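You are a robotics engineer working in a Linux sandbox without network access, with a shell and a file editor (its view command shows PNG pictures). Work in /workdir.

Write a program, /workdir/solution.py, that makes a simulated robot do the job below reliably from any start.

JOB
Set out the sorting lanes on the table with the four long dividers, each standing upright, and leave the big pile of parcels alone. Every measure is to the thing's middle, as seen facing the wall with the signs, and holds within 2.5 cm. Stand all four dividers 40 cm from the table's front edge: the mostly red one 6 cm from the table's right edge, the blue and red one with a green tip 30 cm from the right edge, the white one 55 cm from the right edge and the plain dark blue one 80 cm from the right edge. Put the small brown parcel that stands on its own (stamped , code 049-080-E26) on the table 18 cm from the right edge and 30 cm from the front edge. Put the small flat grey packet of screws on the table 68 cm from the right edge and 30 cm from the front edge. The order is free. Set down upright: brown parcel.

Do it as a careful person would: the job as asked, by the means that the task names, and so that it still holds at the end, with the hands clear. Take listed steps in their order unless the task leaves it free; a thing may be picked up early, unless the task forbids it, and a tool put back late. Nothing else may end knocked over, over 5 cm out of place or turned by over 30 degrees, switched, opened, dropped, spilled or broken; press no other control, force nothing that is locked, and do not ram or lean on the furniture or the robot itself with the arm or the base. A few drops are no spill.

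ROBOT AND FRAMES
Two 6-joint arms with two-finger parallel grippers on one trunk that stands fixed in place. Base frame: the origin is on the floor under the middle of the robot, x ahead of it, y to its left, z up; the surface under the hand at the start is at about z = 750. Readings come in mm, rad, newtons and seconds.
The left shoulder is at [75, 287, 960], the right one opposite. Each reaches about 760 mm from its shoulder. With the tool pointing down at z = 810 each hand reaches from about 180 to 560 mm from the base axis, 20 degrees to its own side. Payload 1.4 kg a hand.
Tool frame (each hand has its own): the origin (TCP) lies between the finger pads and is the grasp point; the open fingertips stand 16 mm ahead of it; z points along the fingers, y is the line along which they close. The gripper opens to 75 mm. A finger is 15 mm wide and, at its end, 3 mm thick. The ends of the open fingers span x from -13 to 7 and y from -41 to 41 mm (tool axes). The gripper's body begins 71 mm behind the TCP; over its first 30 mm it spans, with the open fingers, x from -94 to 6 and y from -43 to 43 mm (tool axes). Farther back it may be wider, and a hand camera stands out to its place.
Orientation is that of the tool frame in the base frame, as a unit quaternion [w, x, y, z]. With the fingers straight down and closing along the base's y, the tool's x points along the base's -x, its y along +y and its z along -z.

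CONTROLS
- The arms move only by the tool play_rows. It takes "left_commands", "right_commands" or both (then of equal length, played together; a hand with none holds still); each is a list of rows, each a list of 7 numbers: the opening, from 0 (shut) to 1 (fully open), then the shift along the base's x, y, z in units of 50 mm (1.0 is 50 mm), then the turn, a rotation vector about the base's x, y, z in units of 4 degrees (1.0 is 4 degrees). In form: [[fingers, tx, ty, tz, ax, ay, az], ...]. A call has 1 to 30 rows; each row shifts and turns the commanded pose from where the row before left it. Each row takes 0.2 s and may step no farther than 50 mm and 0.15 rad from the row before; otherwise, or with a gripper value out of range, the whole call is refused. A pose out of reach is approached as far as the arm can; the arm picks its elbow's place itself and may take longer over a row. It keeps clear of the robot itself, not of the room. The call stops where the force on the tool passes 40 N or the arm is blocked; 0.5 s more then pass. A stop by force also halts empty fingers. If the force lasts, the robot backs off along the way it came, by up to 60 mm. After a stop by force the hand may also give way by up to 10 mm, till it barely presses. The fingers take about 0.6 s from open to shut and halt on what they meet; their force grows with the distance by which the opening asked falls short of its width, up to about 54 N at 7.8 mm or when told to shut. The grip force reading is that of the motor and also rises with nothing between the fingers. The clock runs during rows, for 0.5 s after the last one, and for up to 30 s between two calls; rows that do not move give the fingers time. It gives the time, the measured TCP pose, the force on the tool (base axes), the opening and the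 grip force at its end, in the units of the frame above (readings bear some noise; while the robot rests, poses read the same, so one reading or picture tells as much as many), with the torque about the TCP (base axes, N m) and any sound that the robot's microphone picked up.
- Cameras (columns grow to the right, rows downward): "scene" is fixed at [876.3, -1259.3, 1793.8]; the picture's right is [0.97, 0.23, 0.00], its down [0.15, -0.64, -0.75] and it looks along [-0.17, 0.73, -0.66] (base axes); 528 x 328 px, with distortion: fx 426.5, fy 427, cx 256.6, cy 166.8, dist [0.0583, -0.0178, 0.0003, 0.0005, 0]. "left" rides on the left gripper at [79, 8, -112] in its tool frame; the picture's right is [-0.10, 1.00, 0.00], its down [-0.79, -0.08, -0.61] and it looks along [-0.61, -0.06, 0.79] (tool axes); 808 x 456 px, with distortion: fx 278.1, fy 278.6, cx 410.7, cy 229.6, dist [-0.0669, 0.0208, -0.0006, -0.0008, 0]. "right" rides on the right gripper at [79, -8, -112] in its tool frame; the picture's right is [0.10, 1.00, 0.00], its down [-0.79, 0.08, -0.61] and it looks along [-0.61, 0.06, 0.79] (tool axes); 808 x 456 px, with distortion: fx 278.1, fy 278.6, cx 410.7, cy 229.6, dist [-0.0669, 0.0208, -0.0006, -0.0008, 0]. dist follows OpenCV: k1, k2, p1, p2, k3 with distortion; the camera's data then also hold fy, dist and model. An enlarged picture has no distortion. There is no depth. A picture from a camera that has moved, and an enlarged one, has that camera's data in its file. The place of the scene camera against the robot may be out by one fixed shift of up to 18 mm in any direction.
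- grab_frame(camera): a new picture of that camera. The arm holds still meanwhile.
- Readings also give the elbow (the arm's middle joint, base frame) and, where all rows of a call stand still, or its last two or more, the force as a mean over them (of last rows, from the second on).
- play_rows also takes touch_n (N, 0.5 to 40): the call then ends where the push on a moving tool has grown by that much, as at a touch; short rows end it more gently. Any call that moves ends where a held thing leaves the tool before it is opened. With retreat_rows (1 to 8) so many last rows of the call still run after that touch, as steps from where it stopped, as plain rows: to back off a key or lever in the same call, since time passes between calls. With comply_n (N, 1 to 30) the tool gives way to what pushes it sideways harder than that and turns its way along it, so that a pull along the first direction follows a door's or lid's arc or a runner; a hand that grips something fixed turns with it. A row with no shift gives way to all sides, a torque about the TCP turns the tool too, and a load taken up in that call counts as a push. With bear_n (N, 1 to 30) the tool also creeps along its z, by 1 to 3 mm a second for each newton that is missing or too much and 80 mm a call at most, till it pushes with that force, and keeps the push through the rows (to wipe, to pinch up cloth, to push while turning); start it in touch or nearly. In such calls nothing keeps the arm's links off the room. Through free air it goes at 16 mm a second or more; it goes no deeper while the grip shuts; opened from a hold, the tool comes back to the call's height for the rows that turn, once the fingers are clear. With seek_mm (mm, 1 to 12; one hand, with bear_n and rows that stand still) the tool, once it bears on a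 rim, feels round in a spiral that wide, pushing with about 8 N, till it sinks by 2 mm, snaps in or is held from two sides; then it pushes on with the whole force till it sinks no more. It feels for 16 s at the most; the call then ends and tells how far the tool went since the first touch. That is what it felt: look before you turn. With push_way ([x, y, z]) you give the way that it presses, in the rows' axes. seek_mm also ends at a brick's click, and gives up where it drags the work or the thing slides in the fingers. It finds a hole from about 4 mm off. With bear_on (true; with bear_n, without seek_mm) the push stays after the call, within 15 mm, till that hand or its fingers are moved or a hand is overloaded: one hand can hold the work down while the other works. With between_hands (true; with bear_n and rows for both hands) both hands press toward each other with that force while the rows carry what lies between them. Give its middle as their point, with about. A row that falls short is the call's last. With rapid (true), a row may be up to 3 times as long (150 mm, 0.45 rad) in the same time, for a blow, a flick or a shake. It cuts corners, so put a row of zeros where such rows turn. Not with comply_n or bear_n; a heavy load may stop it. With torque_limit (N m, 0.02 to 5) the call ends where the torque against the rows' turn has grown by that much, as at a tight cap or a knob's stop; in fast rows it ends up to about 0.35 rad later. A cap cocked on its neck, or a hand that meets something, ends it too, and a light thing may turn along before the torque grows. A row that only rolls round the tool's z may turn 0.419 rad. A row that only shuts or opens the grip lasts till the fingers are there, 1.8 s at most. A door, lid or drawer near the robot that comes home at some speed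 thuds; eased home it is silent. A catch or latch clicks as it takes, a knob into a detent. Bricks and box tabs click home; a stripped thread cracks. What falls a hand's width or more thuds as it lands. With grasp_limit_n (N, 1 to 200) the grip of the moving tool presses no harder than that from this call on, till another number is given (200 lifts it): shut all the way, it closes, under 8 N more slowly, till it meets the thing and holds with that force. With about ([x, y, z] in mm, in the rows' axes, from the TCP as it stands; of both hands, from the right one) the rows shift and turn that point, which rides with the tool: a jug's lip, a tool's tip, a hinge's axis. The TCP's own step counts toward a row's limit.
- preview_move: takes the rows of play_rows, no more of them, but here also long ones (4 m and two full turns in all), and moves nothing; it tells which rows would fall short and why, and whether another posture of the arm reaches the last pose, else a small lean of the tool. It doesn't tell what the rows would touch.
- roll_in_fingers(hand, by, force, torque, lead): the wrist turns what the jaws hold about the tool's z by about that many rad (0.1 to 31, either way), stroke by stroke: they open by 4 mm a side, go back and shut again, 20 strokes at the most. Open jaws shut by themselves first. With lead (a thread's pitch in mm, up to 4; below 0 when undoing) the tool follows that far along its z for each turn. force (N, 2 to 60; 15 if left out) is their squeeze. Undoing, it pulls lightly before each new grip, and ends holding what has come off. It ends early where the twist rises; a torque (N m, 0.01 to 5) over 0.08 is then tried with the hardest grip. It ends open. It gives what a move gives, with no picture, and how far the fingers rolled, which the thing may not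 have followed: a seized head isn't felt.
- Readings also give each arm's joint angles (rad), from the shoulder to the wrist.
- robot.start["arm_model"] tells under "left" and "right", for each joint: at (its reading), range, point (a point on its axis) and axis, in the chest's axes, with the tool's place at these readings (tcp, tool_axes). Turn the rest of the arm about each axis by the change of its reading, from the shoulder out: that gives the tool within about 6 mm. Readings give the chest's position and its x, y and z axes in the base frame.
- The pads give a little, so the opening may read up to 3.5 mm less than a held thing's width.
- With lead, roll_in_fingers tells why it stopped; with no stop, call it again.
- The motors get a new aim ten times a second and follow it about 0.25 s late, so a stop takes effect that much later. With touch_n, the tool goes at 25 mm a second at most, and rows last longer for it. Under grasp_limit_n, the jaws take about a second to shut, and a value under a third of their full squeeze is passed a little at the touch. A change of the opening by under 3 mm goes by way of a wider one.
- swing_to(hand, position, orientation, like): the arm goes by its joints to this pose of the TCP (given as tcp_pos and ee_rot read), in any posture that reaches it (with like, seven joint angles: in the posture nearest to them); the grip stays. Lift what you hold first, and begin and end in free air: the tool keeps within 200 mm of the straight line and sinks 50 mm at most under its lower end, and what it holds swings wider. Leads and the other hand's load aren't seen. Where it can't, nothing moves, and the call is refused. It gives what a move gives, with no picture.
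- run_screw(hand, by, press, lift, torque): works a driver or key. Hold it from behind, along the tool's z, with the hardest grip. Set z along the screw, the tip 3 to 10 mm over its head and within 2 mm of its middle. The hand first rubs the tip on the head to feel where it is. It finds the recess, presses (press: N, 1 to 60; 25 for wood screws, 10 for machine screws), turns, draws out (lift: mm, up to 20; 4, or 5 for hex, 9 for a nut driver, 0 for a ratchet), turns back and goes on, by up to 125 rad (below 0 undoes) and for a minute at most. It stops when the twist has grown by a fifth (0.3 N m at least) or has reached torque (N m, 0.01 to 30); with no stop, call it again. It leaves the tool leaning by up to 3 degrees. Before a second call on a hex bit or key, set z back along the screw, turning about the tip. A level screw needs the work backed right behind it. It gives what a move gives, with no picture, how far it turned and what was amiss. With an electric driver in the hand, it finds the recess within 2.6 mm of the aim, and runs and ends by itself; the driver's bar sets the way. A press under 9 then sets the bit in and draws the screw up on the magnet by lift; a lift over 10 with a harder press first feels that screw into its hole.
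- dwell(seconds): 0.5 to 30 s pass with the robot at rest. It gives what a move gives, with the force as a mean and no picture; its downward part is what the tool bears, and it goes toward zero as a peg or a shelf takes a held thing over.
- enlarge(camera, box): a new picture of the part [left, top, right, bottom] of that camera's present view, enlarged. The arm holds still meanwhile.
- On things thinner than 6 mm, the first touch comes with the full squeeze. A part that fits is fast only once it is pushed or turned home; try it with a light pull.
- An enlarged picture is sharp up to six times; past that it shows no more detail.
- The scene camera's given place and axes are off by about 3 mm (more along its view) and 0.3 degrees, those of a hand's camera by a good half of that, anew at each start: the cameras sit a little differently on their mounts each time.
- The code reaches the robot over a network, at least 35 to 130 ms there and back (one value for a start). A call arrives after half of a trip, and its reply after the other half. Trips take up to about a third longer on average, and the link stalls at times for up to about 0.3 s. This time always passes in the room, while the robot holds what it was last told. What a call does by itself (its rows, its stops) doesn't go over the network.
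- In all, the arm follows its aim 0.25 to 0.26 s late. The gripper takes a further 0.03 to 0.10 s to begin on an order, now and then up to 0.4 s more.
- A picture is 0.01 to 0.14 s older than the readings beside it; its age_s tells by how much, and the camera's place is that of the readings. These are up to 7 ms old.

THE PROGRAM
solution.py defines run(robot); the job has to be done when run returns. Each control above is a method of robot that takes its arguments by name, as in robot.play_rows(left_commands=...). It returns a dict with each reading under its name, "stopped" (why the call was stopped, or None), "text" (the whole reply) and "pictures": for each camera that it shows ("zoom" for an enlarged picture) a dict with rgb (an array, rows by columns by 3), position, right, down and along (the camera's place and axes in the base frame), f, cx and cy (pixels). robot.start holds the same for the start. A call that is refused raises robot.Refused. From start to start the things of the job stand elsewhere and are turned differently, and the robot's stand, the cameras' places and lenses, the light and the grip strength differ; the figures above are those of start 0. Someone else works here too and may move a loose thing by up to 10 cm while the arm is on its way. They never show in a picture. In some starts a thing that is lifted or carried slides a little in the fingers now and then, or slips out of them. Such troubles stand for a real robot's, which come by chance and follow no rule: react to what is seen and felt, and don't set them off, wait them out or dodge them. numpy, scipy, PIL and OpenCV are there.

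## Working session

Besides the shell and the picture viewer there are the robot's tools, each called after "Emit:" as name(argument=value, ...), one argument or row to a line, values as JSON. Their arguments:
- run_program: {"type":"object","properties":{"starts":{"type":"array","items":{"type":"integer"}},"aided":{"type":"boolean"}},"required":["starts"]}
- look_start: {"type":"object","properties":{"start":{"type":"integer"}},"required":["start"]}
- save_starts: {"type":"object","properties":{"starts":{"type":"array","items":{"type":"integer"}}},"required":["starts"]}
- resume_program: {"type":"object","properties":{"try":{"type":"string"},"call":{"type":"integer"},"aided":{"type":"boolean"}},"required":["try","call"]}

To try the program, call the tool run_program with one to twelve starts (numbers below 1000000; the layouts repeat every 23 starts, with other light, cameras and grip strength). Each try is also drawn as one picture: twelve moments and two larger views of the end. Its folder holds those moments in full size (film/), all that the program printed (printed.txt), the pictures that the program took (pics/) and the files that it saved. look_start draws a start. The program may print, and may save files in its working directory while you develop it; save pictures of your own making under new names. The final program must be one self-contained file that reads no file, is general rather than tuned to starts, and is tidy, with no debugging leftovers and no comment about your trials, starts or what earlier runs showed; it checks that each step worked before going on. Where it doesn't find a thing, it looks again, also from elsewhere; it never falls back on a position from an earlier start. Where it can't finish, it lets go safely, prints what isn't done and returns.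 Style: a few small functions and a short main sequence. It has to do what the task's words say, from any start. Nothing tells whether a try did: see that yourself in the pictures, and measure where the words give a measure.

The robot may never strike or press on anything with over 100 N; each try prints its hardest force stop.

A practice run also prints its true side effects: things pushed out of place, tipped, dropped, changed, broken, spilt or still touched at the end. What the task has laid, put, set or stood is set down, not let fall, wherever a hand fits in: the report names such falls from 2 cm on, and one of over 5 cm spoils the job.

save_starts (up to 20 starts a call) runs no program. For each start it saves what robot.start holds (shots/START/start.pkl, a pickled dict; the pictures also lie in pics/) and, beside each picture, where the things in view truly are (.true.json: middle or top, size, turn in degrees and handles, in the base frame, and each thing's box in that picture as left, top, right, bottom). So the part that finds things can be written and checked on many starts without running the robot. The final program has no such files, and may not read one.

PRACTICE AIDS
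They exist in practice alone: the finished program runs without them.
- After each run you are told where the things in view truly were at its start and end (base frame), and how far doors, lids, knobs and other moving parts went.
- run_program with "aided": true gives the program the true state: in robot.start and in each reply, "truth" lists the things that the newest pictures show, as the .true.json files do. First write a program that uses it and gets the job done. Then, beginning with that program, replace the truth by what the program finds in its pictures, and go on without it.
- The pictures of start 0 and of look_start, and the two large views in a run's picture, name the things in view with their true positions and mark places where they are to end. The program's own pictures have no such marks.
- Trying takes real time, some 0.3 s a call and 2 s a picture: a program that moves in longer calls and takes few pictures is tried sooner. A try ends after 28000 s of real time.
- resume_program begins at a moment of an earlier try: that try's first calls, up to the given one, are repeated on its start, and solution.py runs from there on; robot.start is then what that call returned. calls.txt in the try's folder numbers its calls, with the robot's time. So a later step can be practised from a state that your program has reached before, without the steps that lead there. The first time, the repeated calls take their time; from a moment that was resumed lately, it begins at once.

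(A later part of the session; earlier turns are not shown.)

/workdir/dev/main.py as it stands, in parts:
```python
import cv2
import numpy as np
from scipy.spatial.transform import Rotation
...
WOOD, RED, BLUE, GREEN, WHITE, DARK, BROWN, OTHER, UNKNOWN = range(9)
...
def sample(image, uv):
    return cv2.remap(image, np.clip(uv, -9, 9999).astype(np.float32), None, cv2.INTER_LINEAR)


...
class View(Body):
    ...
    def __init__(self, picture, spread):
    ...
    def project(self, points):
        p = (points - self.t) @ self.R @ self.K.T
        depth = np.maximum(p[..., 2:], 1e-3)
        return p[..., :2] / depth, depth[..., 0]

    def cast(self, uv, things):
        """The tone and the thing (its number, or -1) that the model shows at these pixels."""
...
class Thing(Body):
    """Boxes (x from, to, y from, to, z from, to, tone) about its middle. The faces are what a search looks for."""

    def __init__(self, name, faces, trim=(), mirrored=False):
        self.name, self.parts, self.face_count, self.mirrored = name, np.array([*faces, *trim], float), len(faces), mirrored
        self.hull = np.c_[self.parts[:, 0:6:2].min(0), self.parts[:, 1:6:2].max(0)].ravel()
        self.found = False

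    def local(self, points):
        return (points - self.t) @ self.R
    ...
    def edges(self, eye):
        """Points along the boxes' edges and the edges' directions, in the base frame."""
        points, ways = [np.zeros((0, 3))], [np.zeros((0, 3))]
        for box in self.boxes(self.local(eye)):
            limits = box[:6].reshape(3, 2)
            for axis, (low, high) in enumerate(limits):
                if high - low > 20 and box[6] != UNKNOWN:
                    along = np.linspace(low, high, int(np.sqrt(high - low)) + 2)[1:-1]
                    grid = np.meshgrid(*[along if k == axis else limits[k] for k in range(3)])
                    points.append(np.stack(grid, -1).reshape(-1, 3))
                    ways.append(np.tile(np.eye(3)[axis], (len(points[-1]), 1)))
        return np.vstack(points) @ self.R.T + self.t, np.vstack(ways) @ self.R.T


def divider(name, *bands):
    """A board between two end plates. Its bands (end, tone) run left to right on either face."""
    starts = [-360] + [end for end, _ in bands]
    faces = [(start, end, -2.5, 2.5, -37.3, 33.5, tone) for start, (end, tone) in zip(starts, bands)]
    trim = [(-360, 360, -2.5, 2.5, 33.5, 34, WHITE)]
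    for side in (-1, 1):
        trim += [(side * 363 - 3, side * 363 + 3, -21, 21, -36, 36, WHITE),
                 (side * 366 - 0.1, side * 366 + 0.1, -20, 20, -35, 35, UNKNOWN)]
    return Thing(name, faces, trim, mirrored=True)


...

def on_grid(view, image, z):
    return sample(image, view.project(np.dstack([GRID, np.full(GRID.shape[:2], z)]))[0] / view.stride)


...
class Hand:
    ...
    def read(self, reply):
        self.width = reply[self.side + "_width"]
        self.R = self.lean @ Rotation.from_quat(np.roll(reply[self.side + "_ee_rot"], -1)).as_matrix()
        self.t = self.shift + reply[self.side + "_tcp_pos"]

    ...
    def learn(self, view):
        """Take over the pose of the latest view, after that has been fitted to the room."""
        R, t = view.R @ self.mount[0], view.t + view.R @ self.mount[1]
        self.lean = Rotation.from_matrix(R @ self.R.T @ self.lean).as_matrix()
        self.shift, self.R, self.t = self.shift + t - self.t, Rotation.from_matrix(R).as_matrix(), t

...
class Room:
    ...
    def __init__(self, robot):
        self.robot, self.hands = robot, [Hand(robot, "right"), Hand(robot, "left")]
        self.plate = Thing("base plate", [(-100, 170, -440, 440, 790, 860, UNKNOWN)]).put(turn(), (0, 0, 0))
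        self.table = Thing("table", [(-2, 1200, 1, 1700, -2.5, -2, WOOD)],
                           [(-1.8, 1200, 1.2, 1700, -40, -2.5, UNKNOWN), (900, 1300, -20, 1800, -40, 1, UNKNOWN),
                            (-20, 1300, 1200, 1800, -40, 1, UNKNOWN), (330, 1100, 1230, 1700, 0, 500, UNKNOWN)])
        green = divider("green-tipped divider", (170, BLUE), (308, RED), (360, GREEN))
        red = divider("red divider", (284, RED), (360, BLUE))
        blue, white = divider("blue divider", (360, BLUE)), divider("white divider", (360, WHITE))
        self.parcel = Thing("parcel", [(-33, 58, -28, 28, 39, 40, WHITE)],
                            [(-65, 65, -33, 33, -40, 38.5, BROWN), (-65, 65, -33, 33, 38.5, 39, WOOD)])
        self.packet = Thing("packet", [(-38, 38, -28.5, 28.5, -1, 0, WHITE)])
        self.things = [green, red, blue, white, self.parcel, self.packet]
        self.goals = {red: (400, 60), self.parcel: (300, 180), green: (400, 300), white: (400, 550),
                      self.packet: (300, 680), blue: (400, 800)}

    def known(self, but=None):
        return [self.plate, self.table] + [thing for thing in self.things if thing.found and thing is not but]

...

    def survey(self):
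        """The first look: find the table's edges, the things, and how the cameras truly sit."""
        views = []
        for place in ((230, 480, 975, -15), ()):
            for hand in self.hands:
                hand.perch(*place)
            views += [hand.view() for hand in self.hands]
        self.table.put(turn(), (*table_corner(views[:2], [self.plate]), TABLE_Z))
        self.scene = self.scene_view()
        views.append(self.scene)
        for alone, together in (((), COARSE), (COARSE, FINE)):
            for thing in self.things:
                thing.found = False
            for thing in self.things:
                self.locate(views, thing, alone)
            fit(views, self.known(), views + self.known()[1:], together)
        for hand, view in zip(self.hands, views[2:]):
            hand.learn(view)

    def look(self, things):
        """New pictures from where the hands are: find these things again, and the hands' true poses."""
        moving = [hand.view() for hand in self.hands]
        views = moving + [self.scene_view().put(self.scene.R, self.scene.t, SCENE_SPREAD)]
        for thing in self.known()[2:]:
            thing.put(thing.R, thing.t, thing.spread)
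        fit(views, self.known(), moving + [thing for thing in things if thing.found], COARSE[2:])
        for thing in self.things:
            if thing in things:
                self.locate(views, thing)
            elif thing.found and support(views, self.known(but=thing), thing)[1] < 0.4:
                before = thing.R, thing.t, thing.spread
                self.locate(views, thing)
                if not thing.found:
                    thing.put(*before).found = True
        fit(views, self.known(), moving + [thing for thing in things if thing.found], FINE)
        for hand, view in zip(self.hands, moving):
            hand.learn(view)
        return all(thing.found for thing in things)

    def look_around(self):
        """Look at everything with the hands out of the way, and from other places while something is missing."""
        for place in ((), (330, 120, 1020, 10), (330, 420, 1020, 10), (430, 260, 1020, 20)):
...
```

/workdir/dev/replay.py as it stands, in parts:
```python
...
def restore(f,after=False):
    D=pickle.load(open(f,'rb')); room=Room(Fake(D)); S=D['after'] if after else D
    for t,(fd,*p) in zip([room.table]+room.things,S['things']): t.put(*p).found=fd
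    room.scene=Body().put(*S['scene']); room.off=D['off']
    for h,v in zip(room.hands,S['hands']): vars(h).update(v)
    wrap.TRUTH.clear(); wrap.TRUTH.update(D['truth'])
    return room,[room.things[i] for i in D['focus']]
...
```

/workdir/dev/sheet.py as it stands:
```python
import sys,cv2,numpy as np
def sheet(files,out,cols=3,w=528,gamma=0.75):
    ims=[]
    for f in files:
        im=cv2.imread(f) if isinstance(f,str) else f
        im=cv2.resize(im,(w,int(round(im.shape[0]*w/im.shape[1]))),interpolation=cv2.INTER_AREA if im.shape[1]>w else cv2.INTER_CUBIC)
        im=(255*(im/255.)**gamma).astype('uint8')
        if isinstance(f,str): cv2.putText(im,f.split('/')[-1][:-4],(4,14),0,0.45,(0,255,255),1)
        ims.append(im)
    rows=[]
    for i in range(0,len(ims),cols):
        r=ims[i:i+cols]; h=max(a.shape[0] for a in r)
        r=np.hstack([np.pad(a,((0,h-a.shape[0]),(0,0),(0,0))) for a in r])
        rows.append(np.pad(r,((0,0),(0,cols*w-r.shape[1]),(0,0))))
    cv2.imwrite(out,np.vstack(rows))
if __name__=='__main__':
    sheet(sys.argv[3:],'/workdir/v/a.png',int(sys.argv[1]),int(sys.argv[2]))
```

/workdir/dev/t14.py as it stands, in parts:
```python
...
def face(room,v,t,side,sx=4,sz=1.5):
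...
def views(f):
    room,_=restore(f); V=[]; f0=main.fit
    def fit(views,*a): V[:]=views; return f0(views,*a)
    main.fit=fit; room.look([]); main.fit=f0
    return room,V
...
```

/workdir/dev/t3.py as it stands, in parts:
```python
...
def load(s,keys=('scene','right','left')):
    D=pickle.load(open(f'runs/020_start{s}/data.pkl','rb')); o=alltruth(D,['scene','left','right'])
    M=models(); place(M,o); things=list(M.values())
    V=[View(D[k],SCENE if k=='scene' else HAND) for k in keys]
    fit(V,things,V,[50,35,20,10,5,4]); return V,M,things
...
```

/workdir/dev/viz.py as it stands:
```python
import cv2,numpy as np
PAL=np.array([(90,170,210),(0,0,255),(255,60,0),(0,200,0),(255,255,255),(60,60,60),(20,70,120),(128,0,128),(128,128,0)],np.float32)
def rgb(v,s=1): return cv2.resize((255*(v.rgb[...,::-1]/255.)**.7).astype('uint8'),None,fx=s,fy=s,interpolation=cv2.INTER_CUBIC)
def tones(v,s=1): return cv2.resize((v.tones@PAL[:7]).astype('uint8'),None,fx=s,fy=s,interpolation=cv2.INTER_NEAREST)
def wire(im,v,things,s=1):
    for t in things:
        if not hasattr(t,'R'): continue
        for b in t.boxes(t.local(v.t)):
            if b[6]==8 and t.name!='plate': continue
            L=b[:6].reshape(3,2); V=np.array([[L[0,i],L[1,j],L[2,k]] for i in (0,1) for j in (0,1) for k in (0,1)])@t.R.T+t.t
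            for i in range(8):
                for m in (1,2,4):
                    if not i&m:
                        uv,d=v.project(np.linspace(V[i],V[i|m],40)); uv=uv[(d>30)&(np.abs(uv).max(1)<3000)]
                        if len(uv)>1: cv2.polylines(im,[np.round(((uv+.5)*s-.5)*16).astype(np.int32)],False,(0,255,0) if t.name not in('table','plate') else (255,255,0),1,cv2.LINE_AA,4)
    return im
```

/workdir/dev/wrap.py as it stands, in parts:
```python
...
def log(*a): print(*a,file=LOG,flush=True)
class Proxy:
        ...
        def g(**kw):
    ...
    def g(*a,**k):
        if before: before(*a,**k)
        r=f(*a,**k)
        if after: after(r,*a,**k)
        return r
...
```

```bash
cd /workdir && cat > dev/t15.py <<'EOF'
import pickle,numpy as np,cv2
D=pickle.load(open('v/faces0.pkl','rb'))+pickle.load(open('v/faces4.pkl','rb'))
def hp(im,w,s=(25,12)):
    L=np.log(im.mean(2)+4); b=lambda a:cv2.GaussianBlur(a.astype('f4'),(0,0),sigmaX=s[0],sigmaY=s[1])
    return L-b(L*w)/(b(w)+1e-6)
ims=[];T={}
for k in (2,3):
  for side in (-1,1):
    S=W=0;n=0
    for f,kk,s,im,ok,res in D:
        if kk==k and s==side:
            w=cv2.erode(ok.astype('u1'),np.ones((3,5)))*np.clip(res,0,1.0)**2
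            S=S+np.clip(hp(im,w),-.15,.15)*w; W=W+w;n+=1
    A=S/(W+1e-3); T[k,side]=A,W; print(k,side,n,A.std())
    ims.append(cv2.resize(np.clip(A*(1500 if k==2 else 3000)+128,0,255).astype('u1'),(1432,135),interpolation=cv2.INTER_CUBIC)); ims.append(np.zeros((6,1432),'u1'))
pickle.dump(T,open('v/T.pkl','wb'))
cv2.imwrite('v/a.png',np.vstack(ims))
EOF
python3 dev/t15.py
```

```text
2 -1 85 0.06422228988373746
2 1 88 0.06488754407161741
3 -1 104 0.05412520056494419
3 1 83 0.04654114213160151
```

View /workdir/v/a.png

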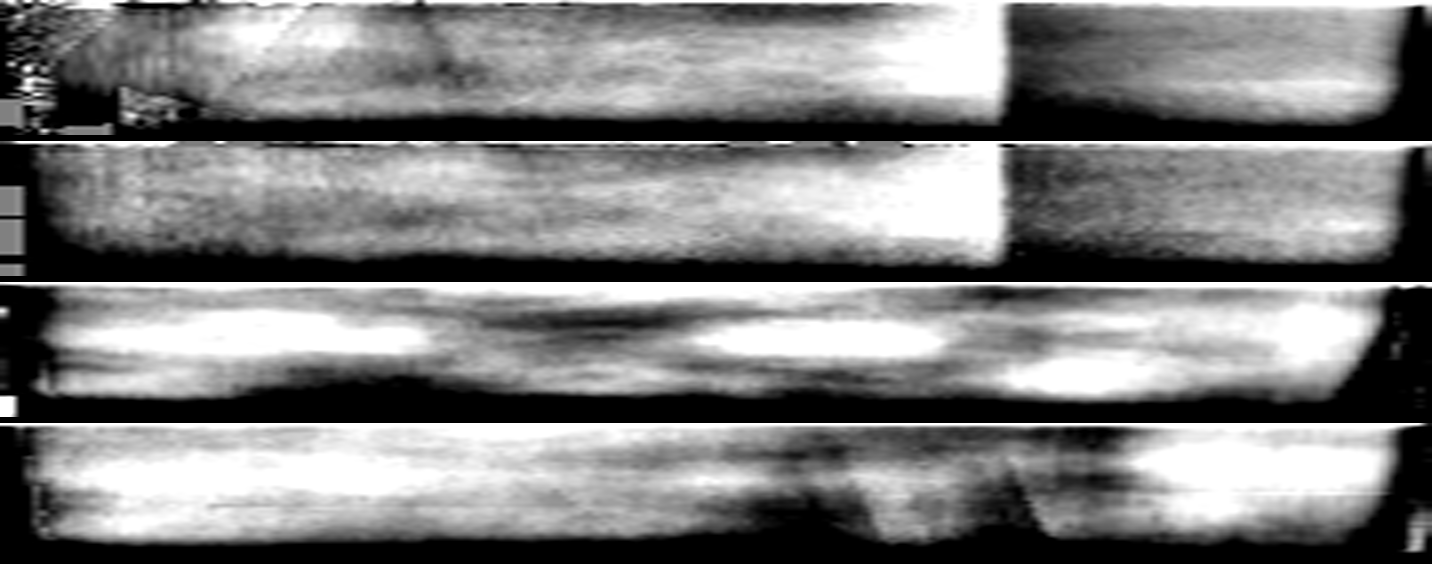

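```bash
cd /workdir && cat > dev/t16.py <<'EOF'
import pickle,numpy as np,cv2
D=pickle.load(open('v/faces0.pkl','rb'))+pickle.load(open('v/faces4.pkl','rb'))
def hp(L,w,s):
    b=lambda a:cv2.GaussianBlur(a.astype('f4'),(0,0),sigmaX=s[0],sigmaY=s[1])
    return L-b(L*w)/(b(w)+1e-6)
ims=[]
for side in (-1,1):
  for half in (0,1):
    S=W=0;n=0
    for f,kk,s,im,ok,res in D:
        if kk==3 and s==side and int(f.split('start')[1].split('/')[0])%2==half:
            ok=ok.copy(); ok[:3]=0; ok[-6:]=0
            w=cv2.erode(ok.astype('u1'),np.ones((3,5)))*np.clip(res,0,1.0)**3
            S=S+np.clip(hp(np.log(im.mean(2)+4),w,(2,2.5)),-.04,.04)*w; W=W+w;n+=1
    A=S/(W+1e-2); A=A-np.median(A,1,keepdims=True); A=cv2.GaussianBlur(A,(0,0),sigmaX=1.5,sigmaY=0.3);print(side,n,A.std())
    ims.append(cv2.resize(np.clip(A*25000+128,0,255).astype('u1'),(1432,135),interpolation=cv2.INTER_CUBIC)); ims.append(np.zeros((6,1432),'u1'))
cv2.imwrite('v/a.png',np.vstack(ims))
R=[]
for f,kk,s,im,ok,res in D:
    if kk==2:
        a=ok[10:35,112:122]; b=ok[10:35,128:138]
        if a.mean()>.8 and b.mean()>.8: R.append(np.log(im[10:35,128:138].mean((0,1))/im[10:35,112:122].mean((0,1))))
print(len(R),np.round(np.percentile(R,[5,50,95],axis=0),2))
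EOF
python3 dev/t16.py
```

```text
-1 38 0.005534660809457549
-1 66 0.005789906643640342
1 31 0.005465002278219231
1 52 0.0036342916384396354
68 [[-0.49 -0.47 -0.  ]
 [-0.4  -0.4   0.02]
 [-0.21 -0.22  0.06]]
```

View /workdir/v/a.png

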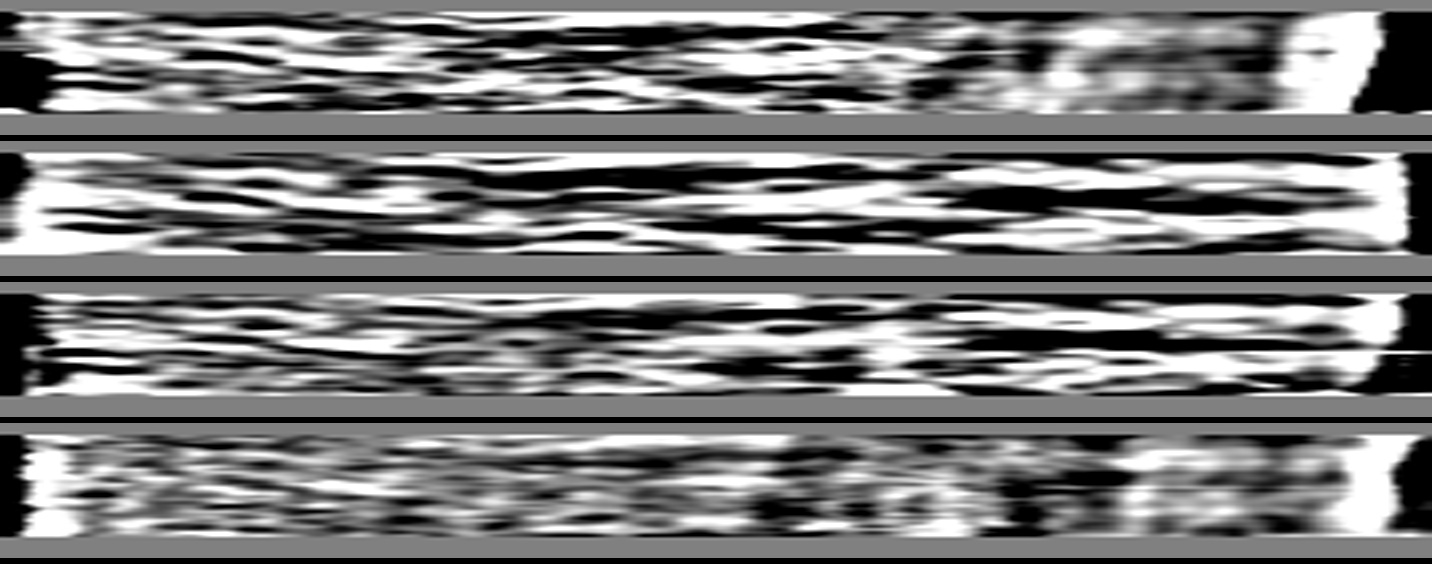

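```bash
cd /workdir && cat > dev/t17.py <<'EOF'
import pickle,numpy as np,cv2
np.set_printoptions(precision=0,suppress=True,linewidth=220)
D=pickle.load(open('v/faces0.pkl','rb'))+pickle.load(open('v/faces4.pkl','rb'))
def hp(L,w,s):
    b=lambda a:cv2.GaussianBlur(a.astype('f4'),(0,0),sigmaX=s[0],sigmaY=s[1])
    return L-b(L*w)/(b(w)+1e-6)
S=W=0
for f,kk,s,im,ok,res in D:
    if kk==3:
        ok=ok.copy(); ok[:3]=0; ok[-5:]=0
        w=cv2.erode(ok.astype('u1'),np.ones((3,5)))*np.clip(res,0,1.0)**3
        S=S+np.clip(hp(np.log(im.mean(2)+4),w,(1,6)),-.06,.06)*w; W=W+w
A=S/(W+1e-2); A=A-np.median(A,1,keepdims=True)
X=np.arange(-356,357,4); Z=np.arange(33,-33.1,-1.5)
print('     ',' '.join(f'{x:4d}' for x in range(-320,321,40)))
for i in range(4,40,2): print(f'{Z[i]:5.0f}',' '.join(f'{1000*A[i,np.abs(X-x)<=20].mean():4.0f}' for x in range(-320,321,40)))
EOF
python3 dev/t17.py; ls runs | grep -E "^03[0-3]"; ls runs/03[0-3]_start{19,21,42,44}/looks 2>/dev/null | wc -l
```

```text
      -320 -280 -240 -200 -160 -120  -80  -40    0   40   80  120  160  200  240  280  320
   27    8   -0   -4   -1    6   18   23   30   23   12   -3   -9  -19  -18  -13  -12    0
   24   -1   -2   -4   -2    9   11   18   26   14   12    1   -1   -4   -3   -6   -5   -4
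   21   -6   -4   -5   -4   -1    8   16    9    1   -1   -5   -6    4    0    5    2    3
   18   -3   -2    8    1   -5   -1   -2   -6  -13  -16   -8    3   12   10   11    6    9
   15   -3   -4    2    5   -0   -4  -11  -15  -13   -8   -8    6   15   17    8    6    9
   12    0   -2   -1    2   -3   -8  -14  -18   -3   -1    1    2    4   10    4    3    5
    9    7    4    6    6    8   -1   -6   -5    2    5   11    1   -9   -9   -2   -2   -2
    6    8    8   -0   10    9   -4   -5   -9   13   16   14    1  -20  -26   -9   -3   -4
    3    5    6    1   16   12   -3   -7    0   15   17   11    0  -17  -24  -16   -9   -6
    0   -7    3   10    7   13   -0   -4    0    7   12   10    2  -11  -12  -16   -6   -2
   -3  -12   -6    1   -2   -0    1    0   -0   -0    1    6    4   -1    2   -2    1    3
   -6   -4   -5   -2   -1   -2    4    3    4   -6   -7   -3   -2    6    7    9    6    5
   -9  -12   -3   -3   -3    0    8    9    7  -10   -7   -8   -3   14   17   16   10    4
  -12   -2   -1   -2   -6   -4    4    5    6   -3  -14   -8   -1   12   15   10    3   -3
  -15    8    4   -1   -7  -13   -3    1    4    6   -8  -10    5   14    8    3   -5   -9
  -18   16    4   -5  -10  -11   -8    6    4    4    1    0    2    9    4   -4   -8  -13
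  -21   16    9   -1   -7   -8   -1    5    7   -0   -4    6    2    2    2   -9   -7   -9
  -24   -1    1    1    1    2   -4   -5   -4   -3    2    7    3   -3   -2   -4    7    5
030_start12
030_start19
030_start21
030_start4
031_start12
031_start19
031_start21
031_start4
032_start19
033_start19
033_start21
033_start27
033_start42
033_start58
135
```

```bash
cd /workdir && python3 - <<'EOF'
s=open('dev/main.py').read()
s=s.replace('''        self.found = False

    def local''','''        self.found, self.streaks, self.top = False, (), np.zeros(3)

    def local''')
s=s.replace('''        return np.vstack(points) @ self.R.T + self.t, np.vstack(ways) @ self.R.T


def divider(name, *bands):
    """A board between two end plates. Its bands (end, tone) run left to right on either face."""''','''        return np.vstack(points) @ self.R.T + self.t, np.vstack(ways) @ self.R.T


def divider(name, *bands, streaks=()):
    """A board between two end plates. Its bands (end, tone) run left to right on either face. The streaks
    (x from, to, z, then x and z to a darker strip) are the faint pattern by which a plain one shows its top."""''')
s=s.replace('''    return Thing(name, faces, trim, mirrored=True)
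''','''    board = Thing(name, faces, trim, mirrored=True)
    board.streaks = streaks
    return board
''')
s=s.replace('''def on_grid(view''','''def find_top(views, things, board):
    """Gather what the streaks say about which edge of a lying divider is its top, and turn the model to match."""
    right = -np.sign(board.R[2, 1])
    for view, way in product(views, (1, -1)):
        for start, end, z, *step in board.streaks:
            light = np.array([(x, z) for x in range(start, end, 3)])
            uv, depth = view.project(board.t + way * np.array([light, light + step]) @ (board.R[:, ::2] * (right, 1)).T)
            clear = (view.cast(uv.reshape(-1, 2), things)[1].reshape(2, -1) == things.index(board)).all(0)
            clear &= (sample(view.tones, uv)[..., int(board.parts[0, 6])] > 0.5).all(0)
            contrast = -np.diff(np.log(sample(view.rgb, uv).mean(2) + 4), axis=0)[0]
            board.top = board.top + way * board.R[:, 2] * (np.clip(contrast, -0.2, 0.2) * clear / depth[0] ** 2).sum()
    if board.top @ board.R[:, 2] < 0:
        board.R = board.R * (-1, 1, -1)


def on_grid(view''')
s=s.replace('''        blue, white = divider("blue divider", (360, BLUE)), divider("white divider", (360, WHITE))
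''','''        blue = divider("blue divider", (360, BLUE), streaks=[(90, 135, z, 65, 0) for z in (-12, 12)])
        white = divider("white divider", (360, WHITE), streaks=[(150, 270, 15, 0, -10), (150, 270, -10, 0, 14),
                                                                (10, 90, 5, 0, 12), (10, 90, 5, 0, -15)])
''')
s=s.replace('''        for hand, view in zip(self.hands, moving):
            hand.learn(view)
        return all''','''        for hand, view in zip(self.hands, moving):
            hand.learn(view)
        for thing in things:
            if thing.found and not thing.upright:
                find_top(moving, self.known(), thing)
        return all''')
s=s.replace("import cv2\n","from itertools import product\n\nimport cv2\n",1)
open('dev/main.py','w').write(s)
EOF
cat > dev/t18.py <<'EOF'
import sys,pickle,glob; sys.path.insert(0,'/workdir/dev')
from replay import *
for d in sys.argv[1:]:
    o=[]
    for f in sorted(glob.glob(f'runs/{d}/looks/*.pkl'))[:9]:
        room,focus=restore(f); b=[t for t in room.things if not t.upright]
        if not b: continue
        room.look(b); 
        if not b[0].upright: o.append(f"{f[-7:-4]}{'*' if len(focus)>1 else ''}:{b[0].top[1]*1e6:.0f}")
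    print(d,' '.join(o),flush=True)
EOF
python3 dev/t18.py 030_start19 031_start19 032_start19 033_start19 033_start42 030_start4 & python3 dev/t18.py 030_start21 031_start21 033_start21 031_start4 033_start27; wait
```

```text
030_start19 018:28 025:46 032:51 039:61 046:56 053:42 060:32 066*:7 074:10
030_start21 017:79 024:84 031:102 038:97 045:105 052:106 059:106 065*:20 073:91
031_start19 018:48 025:151 033:-34 043:-150 057*:2 063:66 070:80 080:41 090:45
032_start19 
031_start21 015:93 022:24 030:-37 037:-361 054*:10 061:-3 066:39 072:120
033_start21 016:97 023:62 032:-67 039:-377 058*:5 064:95 069:15 078:26
033_start19 017:41 021:125 030:-54 038:-141 056*:-13 062:-49 067:-50 072:-41 077:-59
031_start4 016:-5 021:-20 027:-43 034:-22 049*:-26 056:-4 062:-26 071:-24
033_start42 016:52 021:134 029:42 037:-156 051*:-10 057:-46 062:-61 067:-67 072:-50
033_start27 016:-15 022*:20 029:-5 034:18 042:-14 049:-25 069*:-54 075:-36 079:-74
030_start4 015:-9 019:-3 025:-37 033:-25 049*:0 055:-25 062:-107 069:-58 075:-61
```

```bash
cd /workdir && cat > dev/t19.py <<'EOF'
import sys,pickle,glob; sys.path.insert(0,'/workdir/dev')
from replay import *
from t14 import face
ims=[]
for a in sys.argv[1:]:
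    d,n=a.split(':'); room,focus=restore(f'runs/{d}/looks/{n}.pkl'); b=[t for t in room.things if not t.upright][0]
    V=[]; f0=main.fit
    def fit(views,*a): V[:]=views; return f0(views,*a)
    main.fit=fit; room.look([b]); main.fit=f0
    if b.R[1,2]<0: b.R=b.R*(-1,1,-1)
    for v in V[:2]:
        im,ok,res=face(room,v,b,np.sign(b.R[2,1]),2,1)
        if ok.mean()<.3: continue
        L=np.log(im.mean(2)+4); w=ok.astype('f4'); g=lambda a:cv2.GaussianBlur(a.astype('f4'),(0,0),sigmaX=2,sigmaY=9)
        A=cv2.GaussianBlur((L-g(L*w)/(g(w)+1e-6))*w,(0,0),sigmaX=3,sigmaY=0.8)
        A=cv2.resize(np.clip(A*4000+128,0,255).astype('u1'),(714,67)); B=cv2.resize(np.clip(im.mean(2),0,255).astype('u1'),(714,67))
        cv2.putText(B,a+f' {v.t.round()}',(4,14),0,0.45,0,1)
        ims+=[np.hstack([A,B]),np.zeros((4,1428),'u1')]
cv2.imwrite('v/a.png',np.vstack(ims))
EOF
python3 dev/t19.py 033_start21:058 033_start21:064 031_start19:057 031_start19:063 033_start19:056 033_start19:062 033_start42:051
```

```text
(no output)
```

View /workdir/v/a.png

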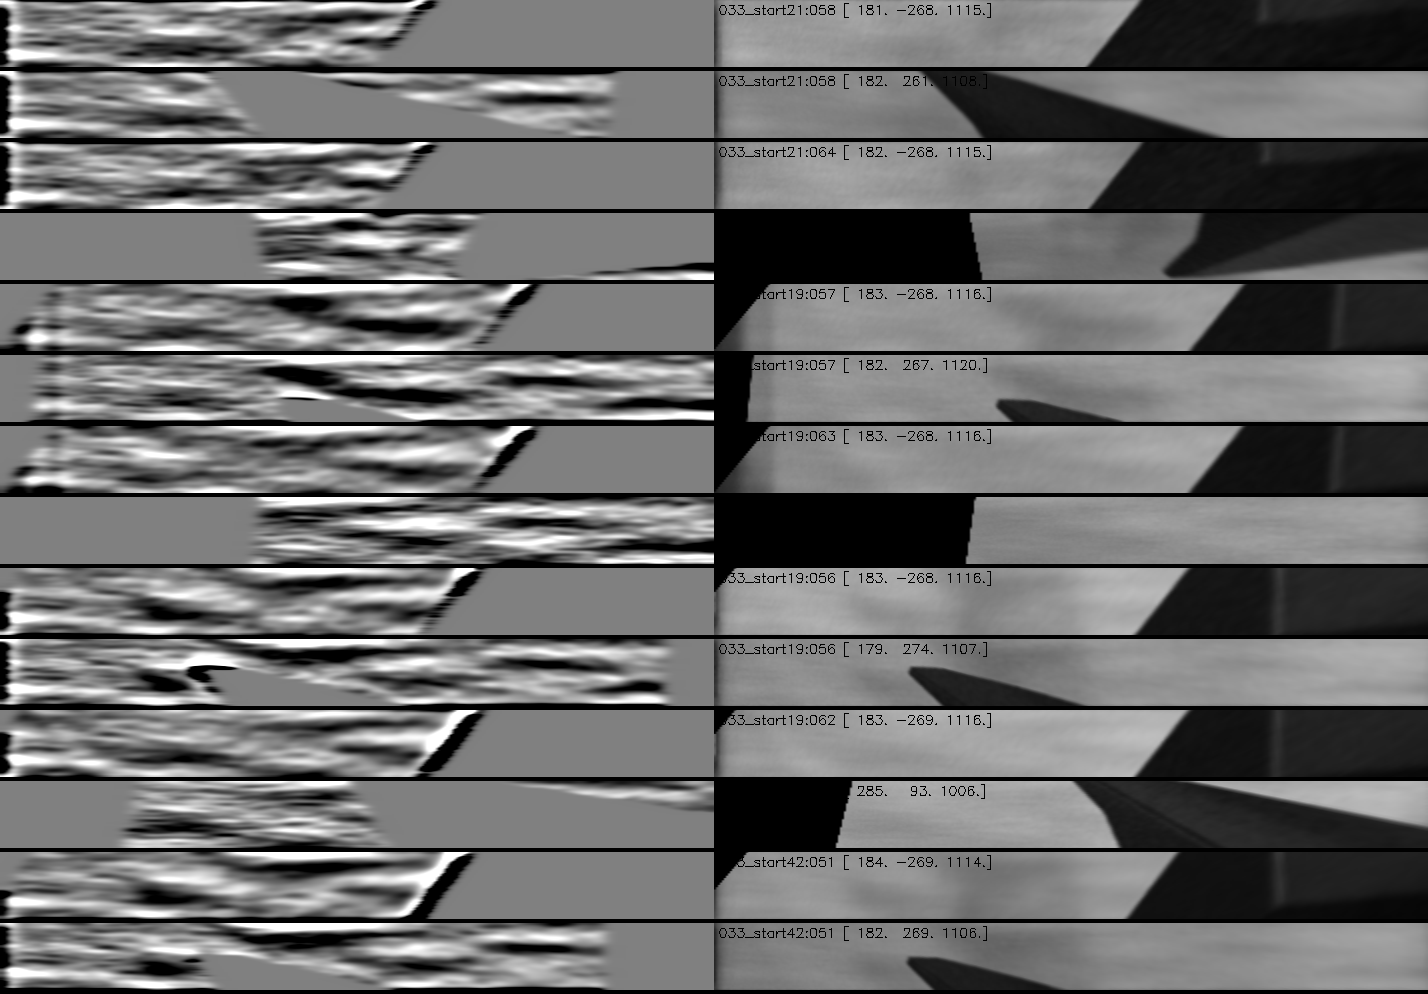

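```bash
cd /workdir && cat > dev/t20.py <<'EOF'
import sys,pickle,glob; sys.path.insert(0,'/workdir/dev')
from replay import *
from t14 import face
out=[]
for d in sys.argv[2:]:
  for f in sorted(glob.glob(f'runs/{d}/looks/*.pkl'))[:10]:
    room,focus=restore(f); b=[t for t in room.things if not t.upright]
    if not b: continue
    b=b[0]; V=[]; f0=main.fit
    def fit(views,*a): V[:]=views; return f0(views,*a)
    main.fit=fit; room.look([b]); main.fit=f0
    if b.upright: continue
    if (b.R[1,2]<0)!=(b.name[0]=='b'): b.R=b.R*(-1,1,-1)
    out.append((d,f[-7:-4],len(focus)>1,b.name[0],[(*face(room,v,b,np.sign(b.R[2,1]),4,1.5),v.t) for v in V]))
pickle.dump(out,open(f'v/lying{sys.argv[1]}.pkl','wb'))
EOF
python3 dev/t20.py 0 030_start19 031_start19 033_start19 033_start42 030_start4 & python3 dev/t20.py 1 030_start21 031_start21 033_start21 031_start4 033_start27; wait
cat > dev/t21.py <<'EOF'
import pickle,numpy as np,cv2
L=pickle.load(open('v/lying0.pkl','rb'))+pickle.load(open('v/lying1.pkl','rb'))
X=np.arange(-356,357,4); Z=np.arange(33,-33.1,-1.5)
def row(A,z): return A[np.abs(Z-z)<=1.6].mean(0)
def triple(im,ok,x0,x1,za,zd,zb):
    A=np.log(im.mean(2)+4); ok=cv2.erode(ok.astype('u1'),np.ones((7,5))); m=(X>=x0)&(X<=x1)&(row(ok,za)*row(ok,zd)*row(ok,zb)>.99)
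    c=np.minimum(row(A,za)-row(A,zd),row(A,zb)-row(A,zd))
    return np.clip(c,0,.04)[m].sum(),m.sum()
def step(im,ok):
    A=np.log(im[...,0]+4)-np.log(im[...,2]+4); a=(X>=85)&(X<=125); b=(X>=165)&(X<=205); m=ok[10:35][:,a]&ok[10:35][:,b]
    return ((A[10:35][:,a]-A[10:35][:,b])*m).sum()/25,m.sum()/25
last=None
for d,n,perch,k,V in L:
    if d!=last: print('\n'+d,end=' '); last=d
    s=np.zeros((2,2))
    for im,ok,res,t in V[:2] if k=='w' else V:
        for w,(a,b) in enumerate(((im,ok),(im[::-1,::-1],ok[::-1,::-1]))):
            s[w]+=triple(a,b,145,245,15,4,-10) if k=='w' else step(a,b)
    f=lambda a:f'{1000*a[0]/a[1]:.0f}' if a[1]>4 else '-'
    print(f"{n}{'*'*perch}:{f(s[0])}/{f(s[1])}",end=' ')
EOF
python3 dev/t21.py
```

```text
Traceback (most recent call last):
  File "/workdir/dev/t20.py", line 14, in <module>
    out.append((d,f[-7:-4],len(focus)>1,b.name[0],[(*face(room,v,b,np.sign(b.R[2,1]),4,1.5),v.t) for v in V]))
                                                     ~~~~^^^^^^^^^^^^^^^^^^^^^^^^^^^^^^^^^^
  File "/workdir/dev/t14.py", line 8, in face
    K=room.known(); ok=(v.cast(uv.reshape(-1,2),K)[1]==K.index(t)).reshape(X.shape)
                                                       ~~~~~~~^^^
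ValueError: <main.Thing object at 0x7f42e853dfd0> is not in list
Traceback (most recent call last):
  File "/workdir/dev/t21.py", line 2, in <module>
    L=pickle.load(open('v/lying0.pkl','rb'))+pickle.load(open('v/lying1.pkl','rb'))
                  ~~~~^^^^^^^^^^^^^^^^^^^^^
FileNotFoundError: [Errno 2] No such file or directory: 'v/lying0.pkl'
```

```bash
cd /workdir && sed -i 's/    if b.upright: continue/    if b.upright or not b.found: print("lost",f); continue/' dev/t20.py && python3 dev/t20.py 0 030_start19 031_start19 033_start19 033_start42 030_start4; python3 dev/t21.py
```

```text
lost runs/030_start4/looks/049.pkl

030_start19 018:21/1 025:18/1 032:19/1 039:21/1 046:19/0 053:22/1 060:20/1 066*:19/1 074:14/1 081:18/1 
031_start19 018:34/2 025:34/1 033:37/2 043:35/0 057*:29/0 063:26/0 070:24/1 080:-/1 090:-/0 106*:33/0 
033_start19 017:34/1 021:34/3 030:36/0 038:32/1 056*:26/7 062:-/0 067:-/1 072:-/0 077:-/0 082:-/0 
033_start42 016:37/0 021:35/0 029:37/1 037:34/- 051*:32/1 057:-/1 062:-/1 067:-/1 072:-/0 077:-/0 
030_start4 015:11/4 019:-52/-11 025:-39/-50 033:-/-16 055:850/-38 062:890/-102 069:-/-12 075:764/-64 080:871/-52 
030_start21 017:30/0 024:31/0 031:32/0 038:34/0 045:34/0 052:33/0 059:36/0 065*:36/0 073:32/0 080:30/0 
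031_start21 015:25/0 022:31/0 030:-/0 037:-/0 054*:38/0 061:-/0 066:33/0 072:31/1 
033_start21 016:26/0 023:28/0 032:-/0 039:-/0 058*:38/0 064:-/0 069:21/0 078:21/0 
031_start4 016:12/-15 021:12/-41 027:-81/-63 034:-/-36 049*:425/22 056:203/-10 062:321/-23 071:-/24 
033_start27 016:-/-14 022*:-/7 029:-/-18 034:-/-13 042:-/-30 049:-/74 069*:696/-41 075:599/-36 079:600/-64 088:588/-39 
```

```bash
cd /workdir && python3 - <<'EOF'
import pickle,numpy as np,cv2
L=pickle.load(open('v/lying0.pkl','rb'))+pickle.load(open('v/lying1.pkl','rb'))
ims=[]
for d,n,perch,k,V in L:
    if d=='033_start27' and n in('016','022','034','069','075'):
        r=[]
        for im,ok,res,t in V:
            a=np.clip(im[...,::-1]*2*(0.5+0.5*ok[...,None]),0,255).astype('u1'); a=cv2.resize(a,(460,60)); cv2.putText(a,n,(2,12),0,.4,(0,255,255)); r.append(a)
        ims+=[np.hstack(r),np.zeros((4,1380,3),'u1')]
D=pickle.load(open('runs/033_start27/looks/022.pkl','rb'))
ims.append(np.hstack([cv2.resize(D['pics'][c]['rgb'][...,::-1],(690,390)) for c in ('left','scene')]))
cv2.imwrite('v/a.png',np.vstack(ims))
EOF
```

```text
(no output)
```

View /workdir/v/a.png

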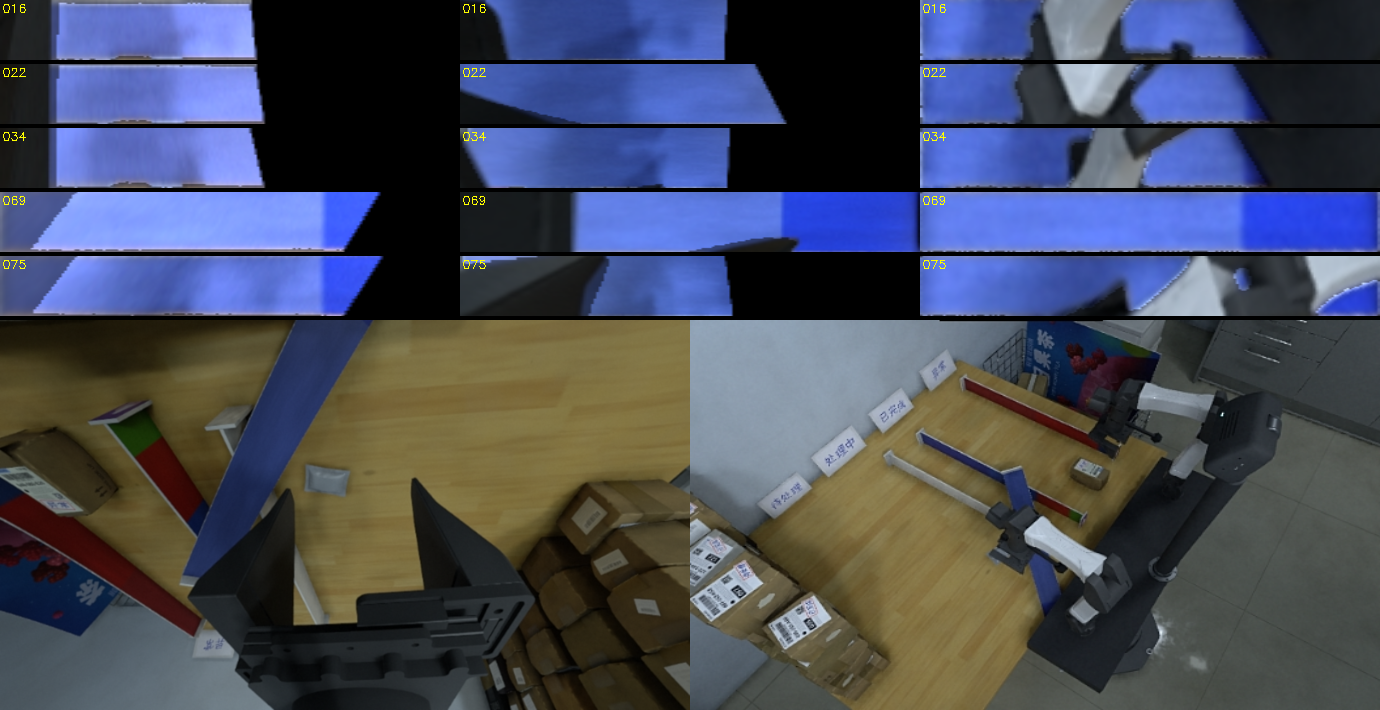

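```bash
cd /workdir && python3 - <<'EOF'
s=open('dev/main.py').read()
a=s.index('def find_top'); b=s.index('def on_grid')
s=s[:a]+'''def find_top(views, things, board):
    """Gather what its darker patch says about which edge of a lying divider is the top, and turn the model to match."""
    (start, end, z), beside, colour = board.patch
    spots = np.array([[(x + dx, z + dz) for x in range(start, end, 2)] for dx, dz in [(0, 0), *beside]])
    spots = spots @ (board.R[:, ::2] * (-np.sign(board.R[2, 1]), 1)).T
    for view, way in product(views, (1, -1)):
        uv = view.project(board.t + way * spots)[0]
        owners = view.cast(uv.reshape(-1, 2), things)[1].reshape(len(uv), -1)
        clear = ((owners == things.index(board)) & (sample(view.tones, uv)[..., int(board.parts[0, 6])] > 0.5)).all(0)
        if clear.mean() > 0.3:
            shade = np.log(sample(view.rgb, uv)[:, clear] + 4) @ colour
            board.top += way * board.R[:, 2] * (np.clip(np.median((shade[1:] - shade[0]).min(0)), 0, 1) - 0.3)
    if board.top @ board.R[:, 2] < 0:
        board.R = board.R * (-1, 1, -1)


'''+s[b:]
s=s.replace('''        self.found, self.streaks, self.top = False, (), np.zeros(3)
''','''        self.found, self.patch, self.top = False, patch, np.zeros(3)
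''')
s=s.replace("def __init__(self, name, faces, trim=(), mirrored=False):","def __init__(self, name, faces, trim=(), mirrored=False, patch=None):")
s=s.replace('''def divider(name, *bands, streaks=()):
    """A board between two end plates. Its bands (end, tone) run left to right on either face. The streaks
    (x from, to, z, then x and z to a darker strip) are the faint pattern by which a plain one shows its top."""''','''def divider(name, *bands, patch=None):
    """A board between two end plates. Its bands (end, tone) run left to right on either face. A plain one shows
    its top only by a darker patch: (x from, to, z), the steps to lighter strips, and the weights of the colours."""''')
s=s.replace('''    board = Thing(name, faces, trim, mirrored=True)
    board.streaks = streaks
    return board
''','''    return Thing(name, faces, trim, mirrored=True, patch=patch)
''')
a=s.index('        blue = divider("blue'); b=s.index('        self.parcel = Thing')
s=s[:a]+'''        blue = divider("blue divider", (360, BLUE), patch=((165, 205, 0), [(-80, 0)], (2, 0, -2)))
        white = divider("white divider", (360, WHITE), patch=((145, 245, 4), [(0, 11), (0, -14)], (13, 13, 13)))
'''+s[b:]
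s=s.replace('''        for hand, view in zip(self.hands, moving):
            hand.learn(view)
        for thing in things:
            if thing.found and not thing.upright:
                find_top(moving, self.known(), thing)
        return all''','''        self.learn(moving)
        return all''')
s=s.replace('''        for hand, view in zip(self.hands, views[2:]):
            hand.learn(view)
''','''        self.learn(views[:4])
''')
s=s.replace('''    def survey(self):''','''    def learn(self, views):
        """Take the hands' poses from the last two of these fitted views, and which way up fallen dividers belong."""
        for hand, view in zip(self.hands, views[-2:]):
            hand.learn(view)
        for thing in self.known():
            if thing.patch and not thing.upright:
                find_top(views, self.known(), thing)

    def survey(self):''')
open('dev/main.py','w').write(s)
EOF
sed -i 's/b\[0\].top\[1\]\*1e6:.0f/b[0].top[1]:.1f/' dev/t18.py
python3 dev/t18.py 030_start19 031_start19 033_start19 033_start42 030_start4 & python3 dev/t18.py 030_start21 031_start21 033_start21 031_start4 033_start27; wait; cat dev/t9.py | head -40; ls shots | tr '\n' ' '
```

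```text
030_start19 018:1.7 025:1.7 032:1.7 039:1.7 046:1.5 053:1.7 060:1.7 066*:1.3 074:0.9
030_start21 017:1.0 024:1.0 031:1.0 038:1.0 045:1.0 052:1.0 059:1.0 065*:1.3 073:1.0
031_start21 015:1.0 022:1.0 030:0.3 037:0.3 054*:1.3 061:0.6 066:1.3 072:0.5
031_start19 018:0.8 025:1.0 033:0.7 043:0.6 057*:1.3 063:1.0 070:0.7 080:0.3 090:0.3
033_start21 016:1.0 023:1.0 032:0.3 039:0.3 058*:1.3 064:0.3 069:0.4 078:0.0
033_start19 017:0.9 021:0.8 030:0.9 038:0.3 056*:1.3 062:0.6 067:0.6 072:0.6 077:0.6
031_start4 016:-0.4 021:-0.4 027:-0.4 034:-0.1 049*:-1.0 056:-0.6 062:-0.6 071:0.0
033_start42 016:0.9 021:0.9 029:0.5 037:0.2 051*:1.3 057:0.6 062:0.6 067:0.6 072:0.6
033_start27 016:-0.4 022*:-0.4 029:-0.4 034:-0.4 042:-0.4 049:-0.1 069*:-2.0 075:-1.0 079:-1.3
030_start4 015:-0.4 019:-0.4 025:-0.4 033:-0.1 049*:0.0 055:-0.6 062:-0.6 069:-0.3 075:-0.6
from t7 import *
from colstat import load
ims=[]
for s in (0,1,22,10,8,16,40,44,29):
    o=named(s); v=View(load(f'shots/{s}/pics/000_scene.png'),SCENE_SPREAD)
    t=Thing('plate',[(310,1020,1210,1650,0,520,UNKNOWN),(0,1020,0,1650,-1,0,UNKNOWN)]).put(turn(),[*(np.array(o['parcel']['centre'][:2])-[180,300]),750])
    ims.append(wire(rgb(v),v,[t]))
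sheet(ims,'v/a.png',3,528,1)
0 1 10 104 11 111 113 119 12 127 13 14 15 16 17 18 19 2 20 21 22 23 24 25 26 27 28 29 3 30 31 32 33 34 35 36 37 38 39 4 40 41 42 43 44 45 5 50 58 6 65 67 7 73 8 81 88 9 90 96 
```

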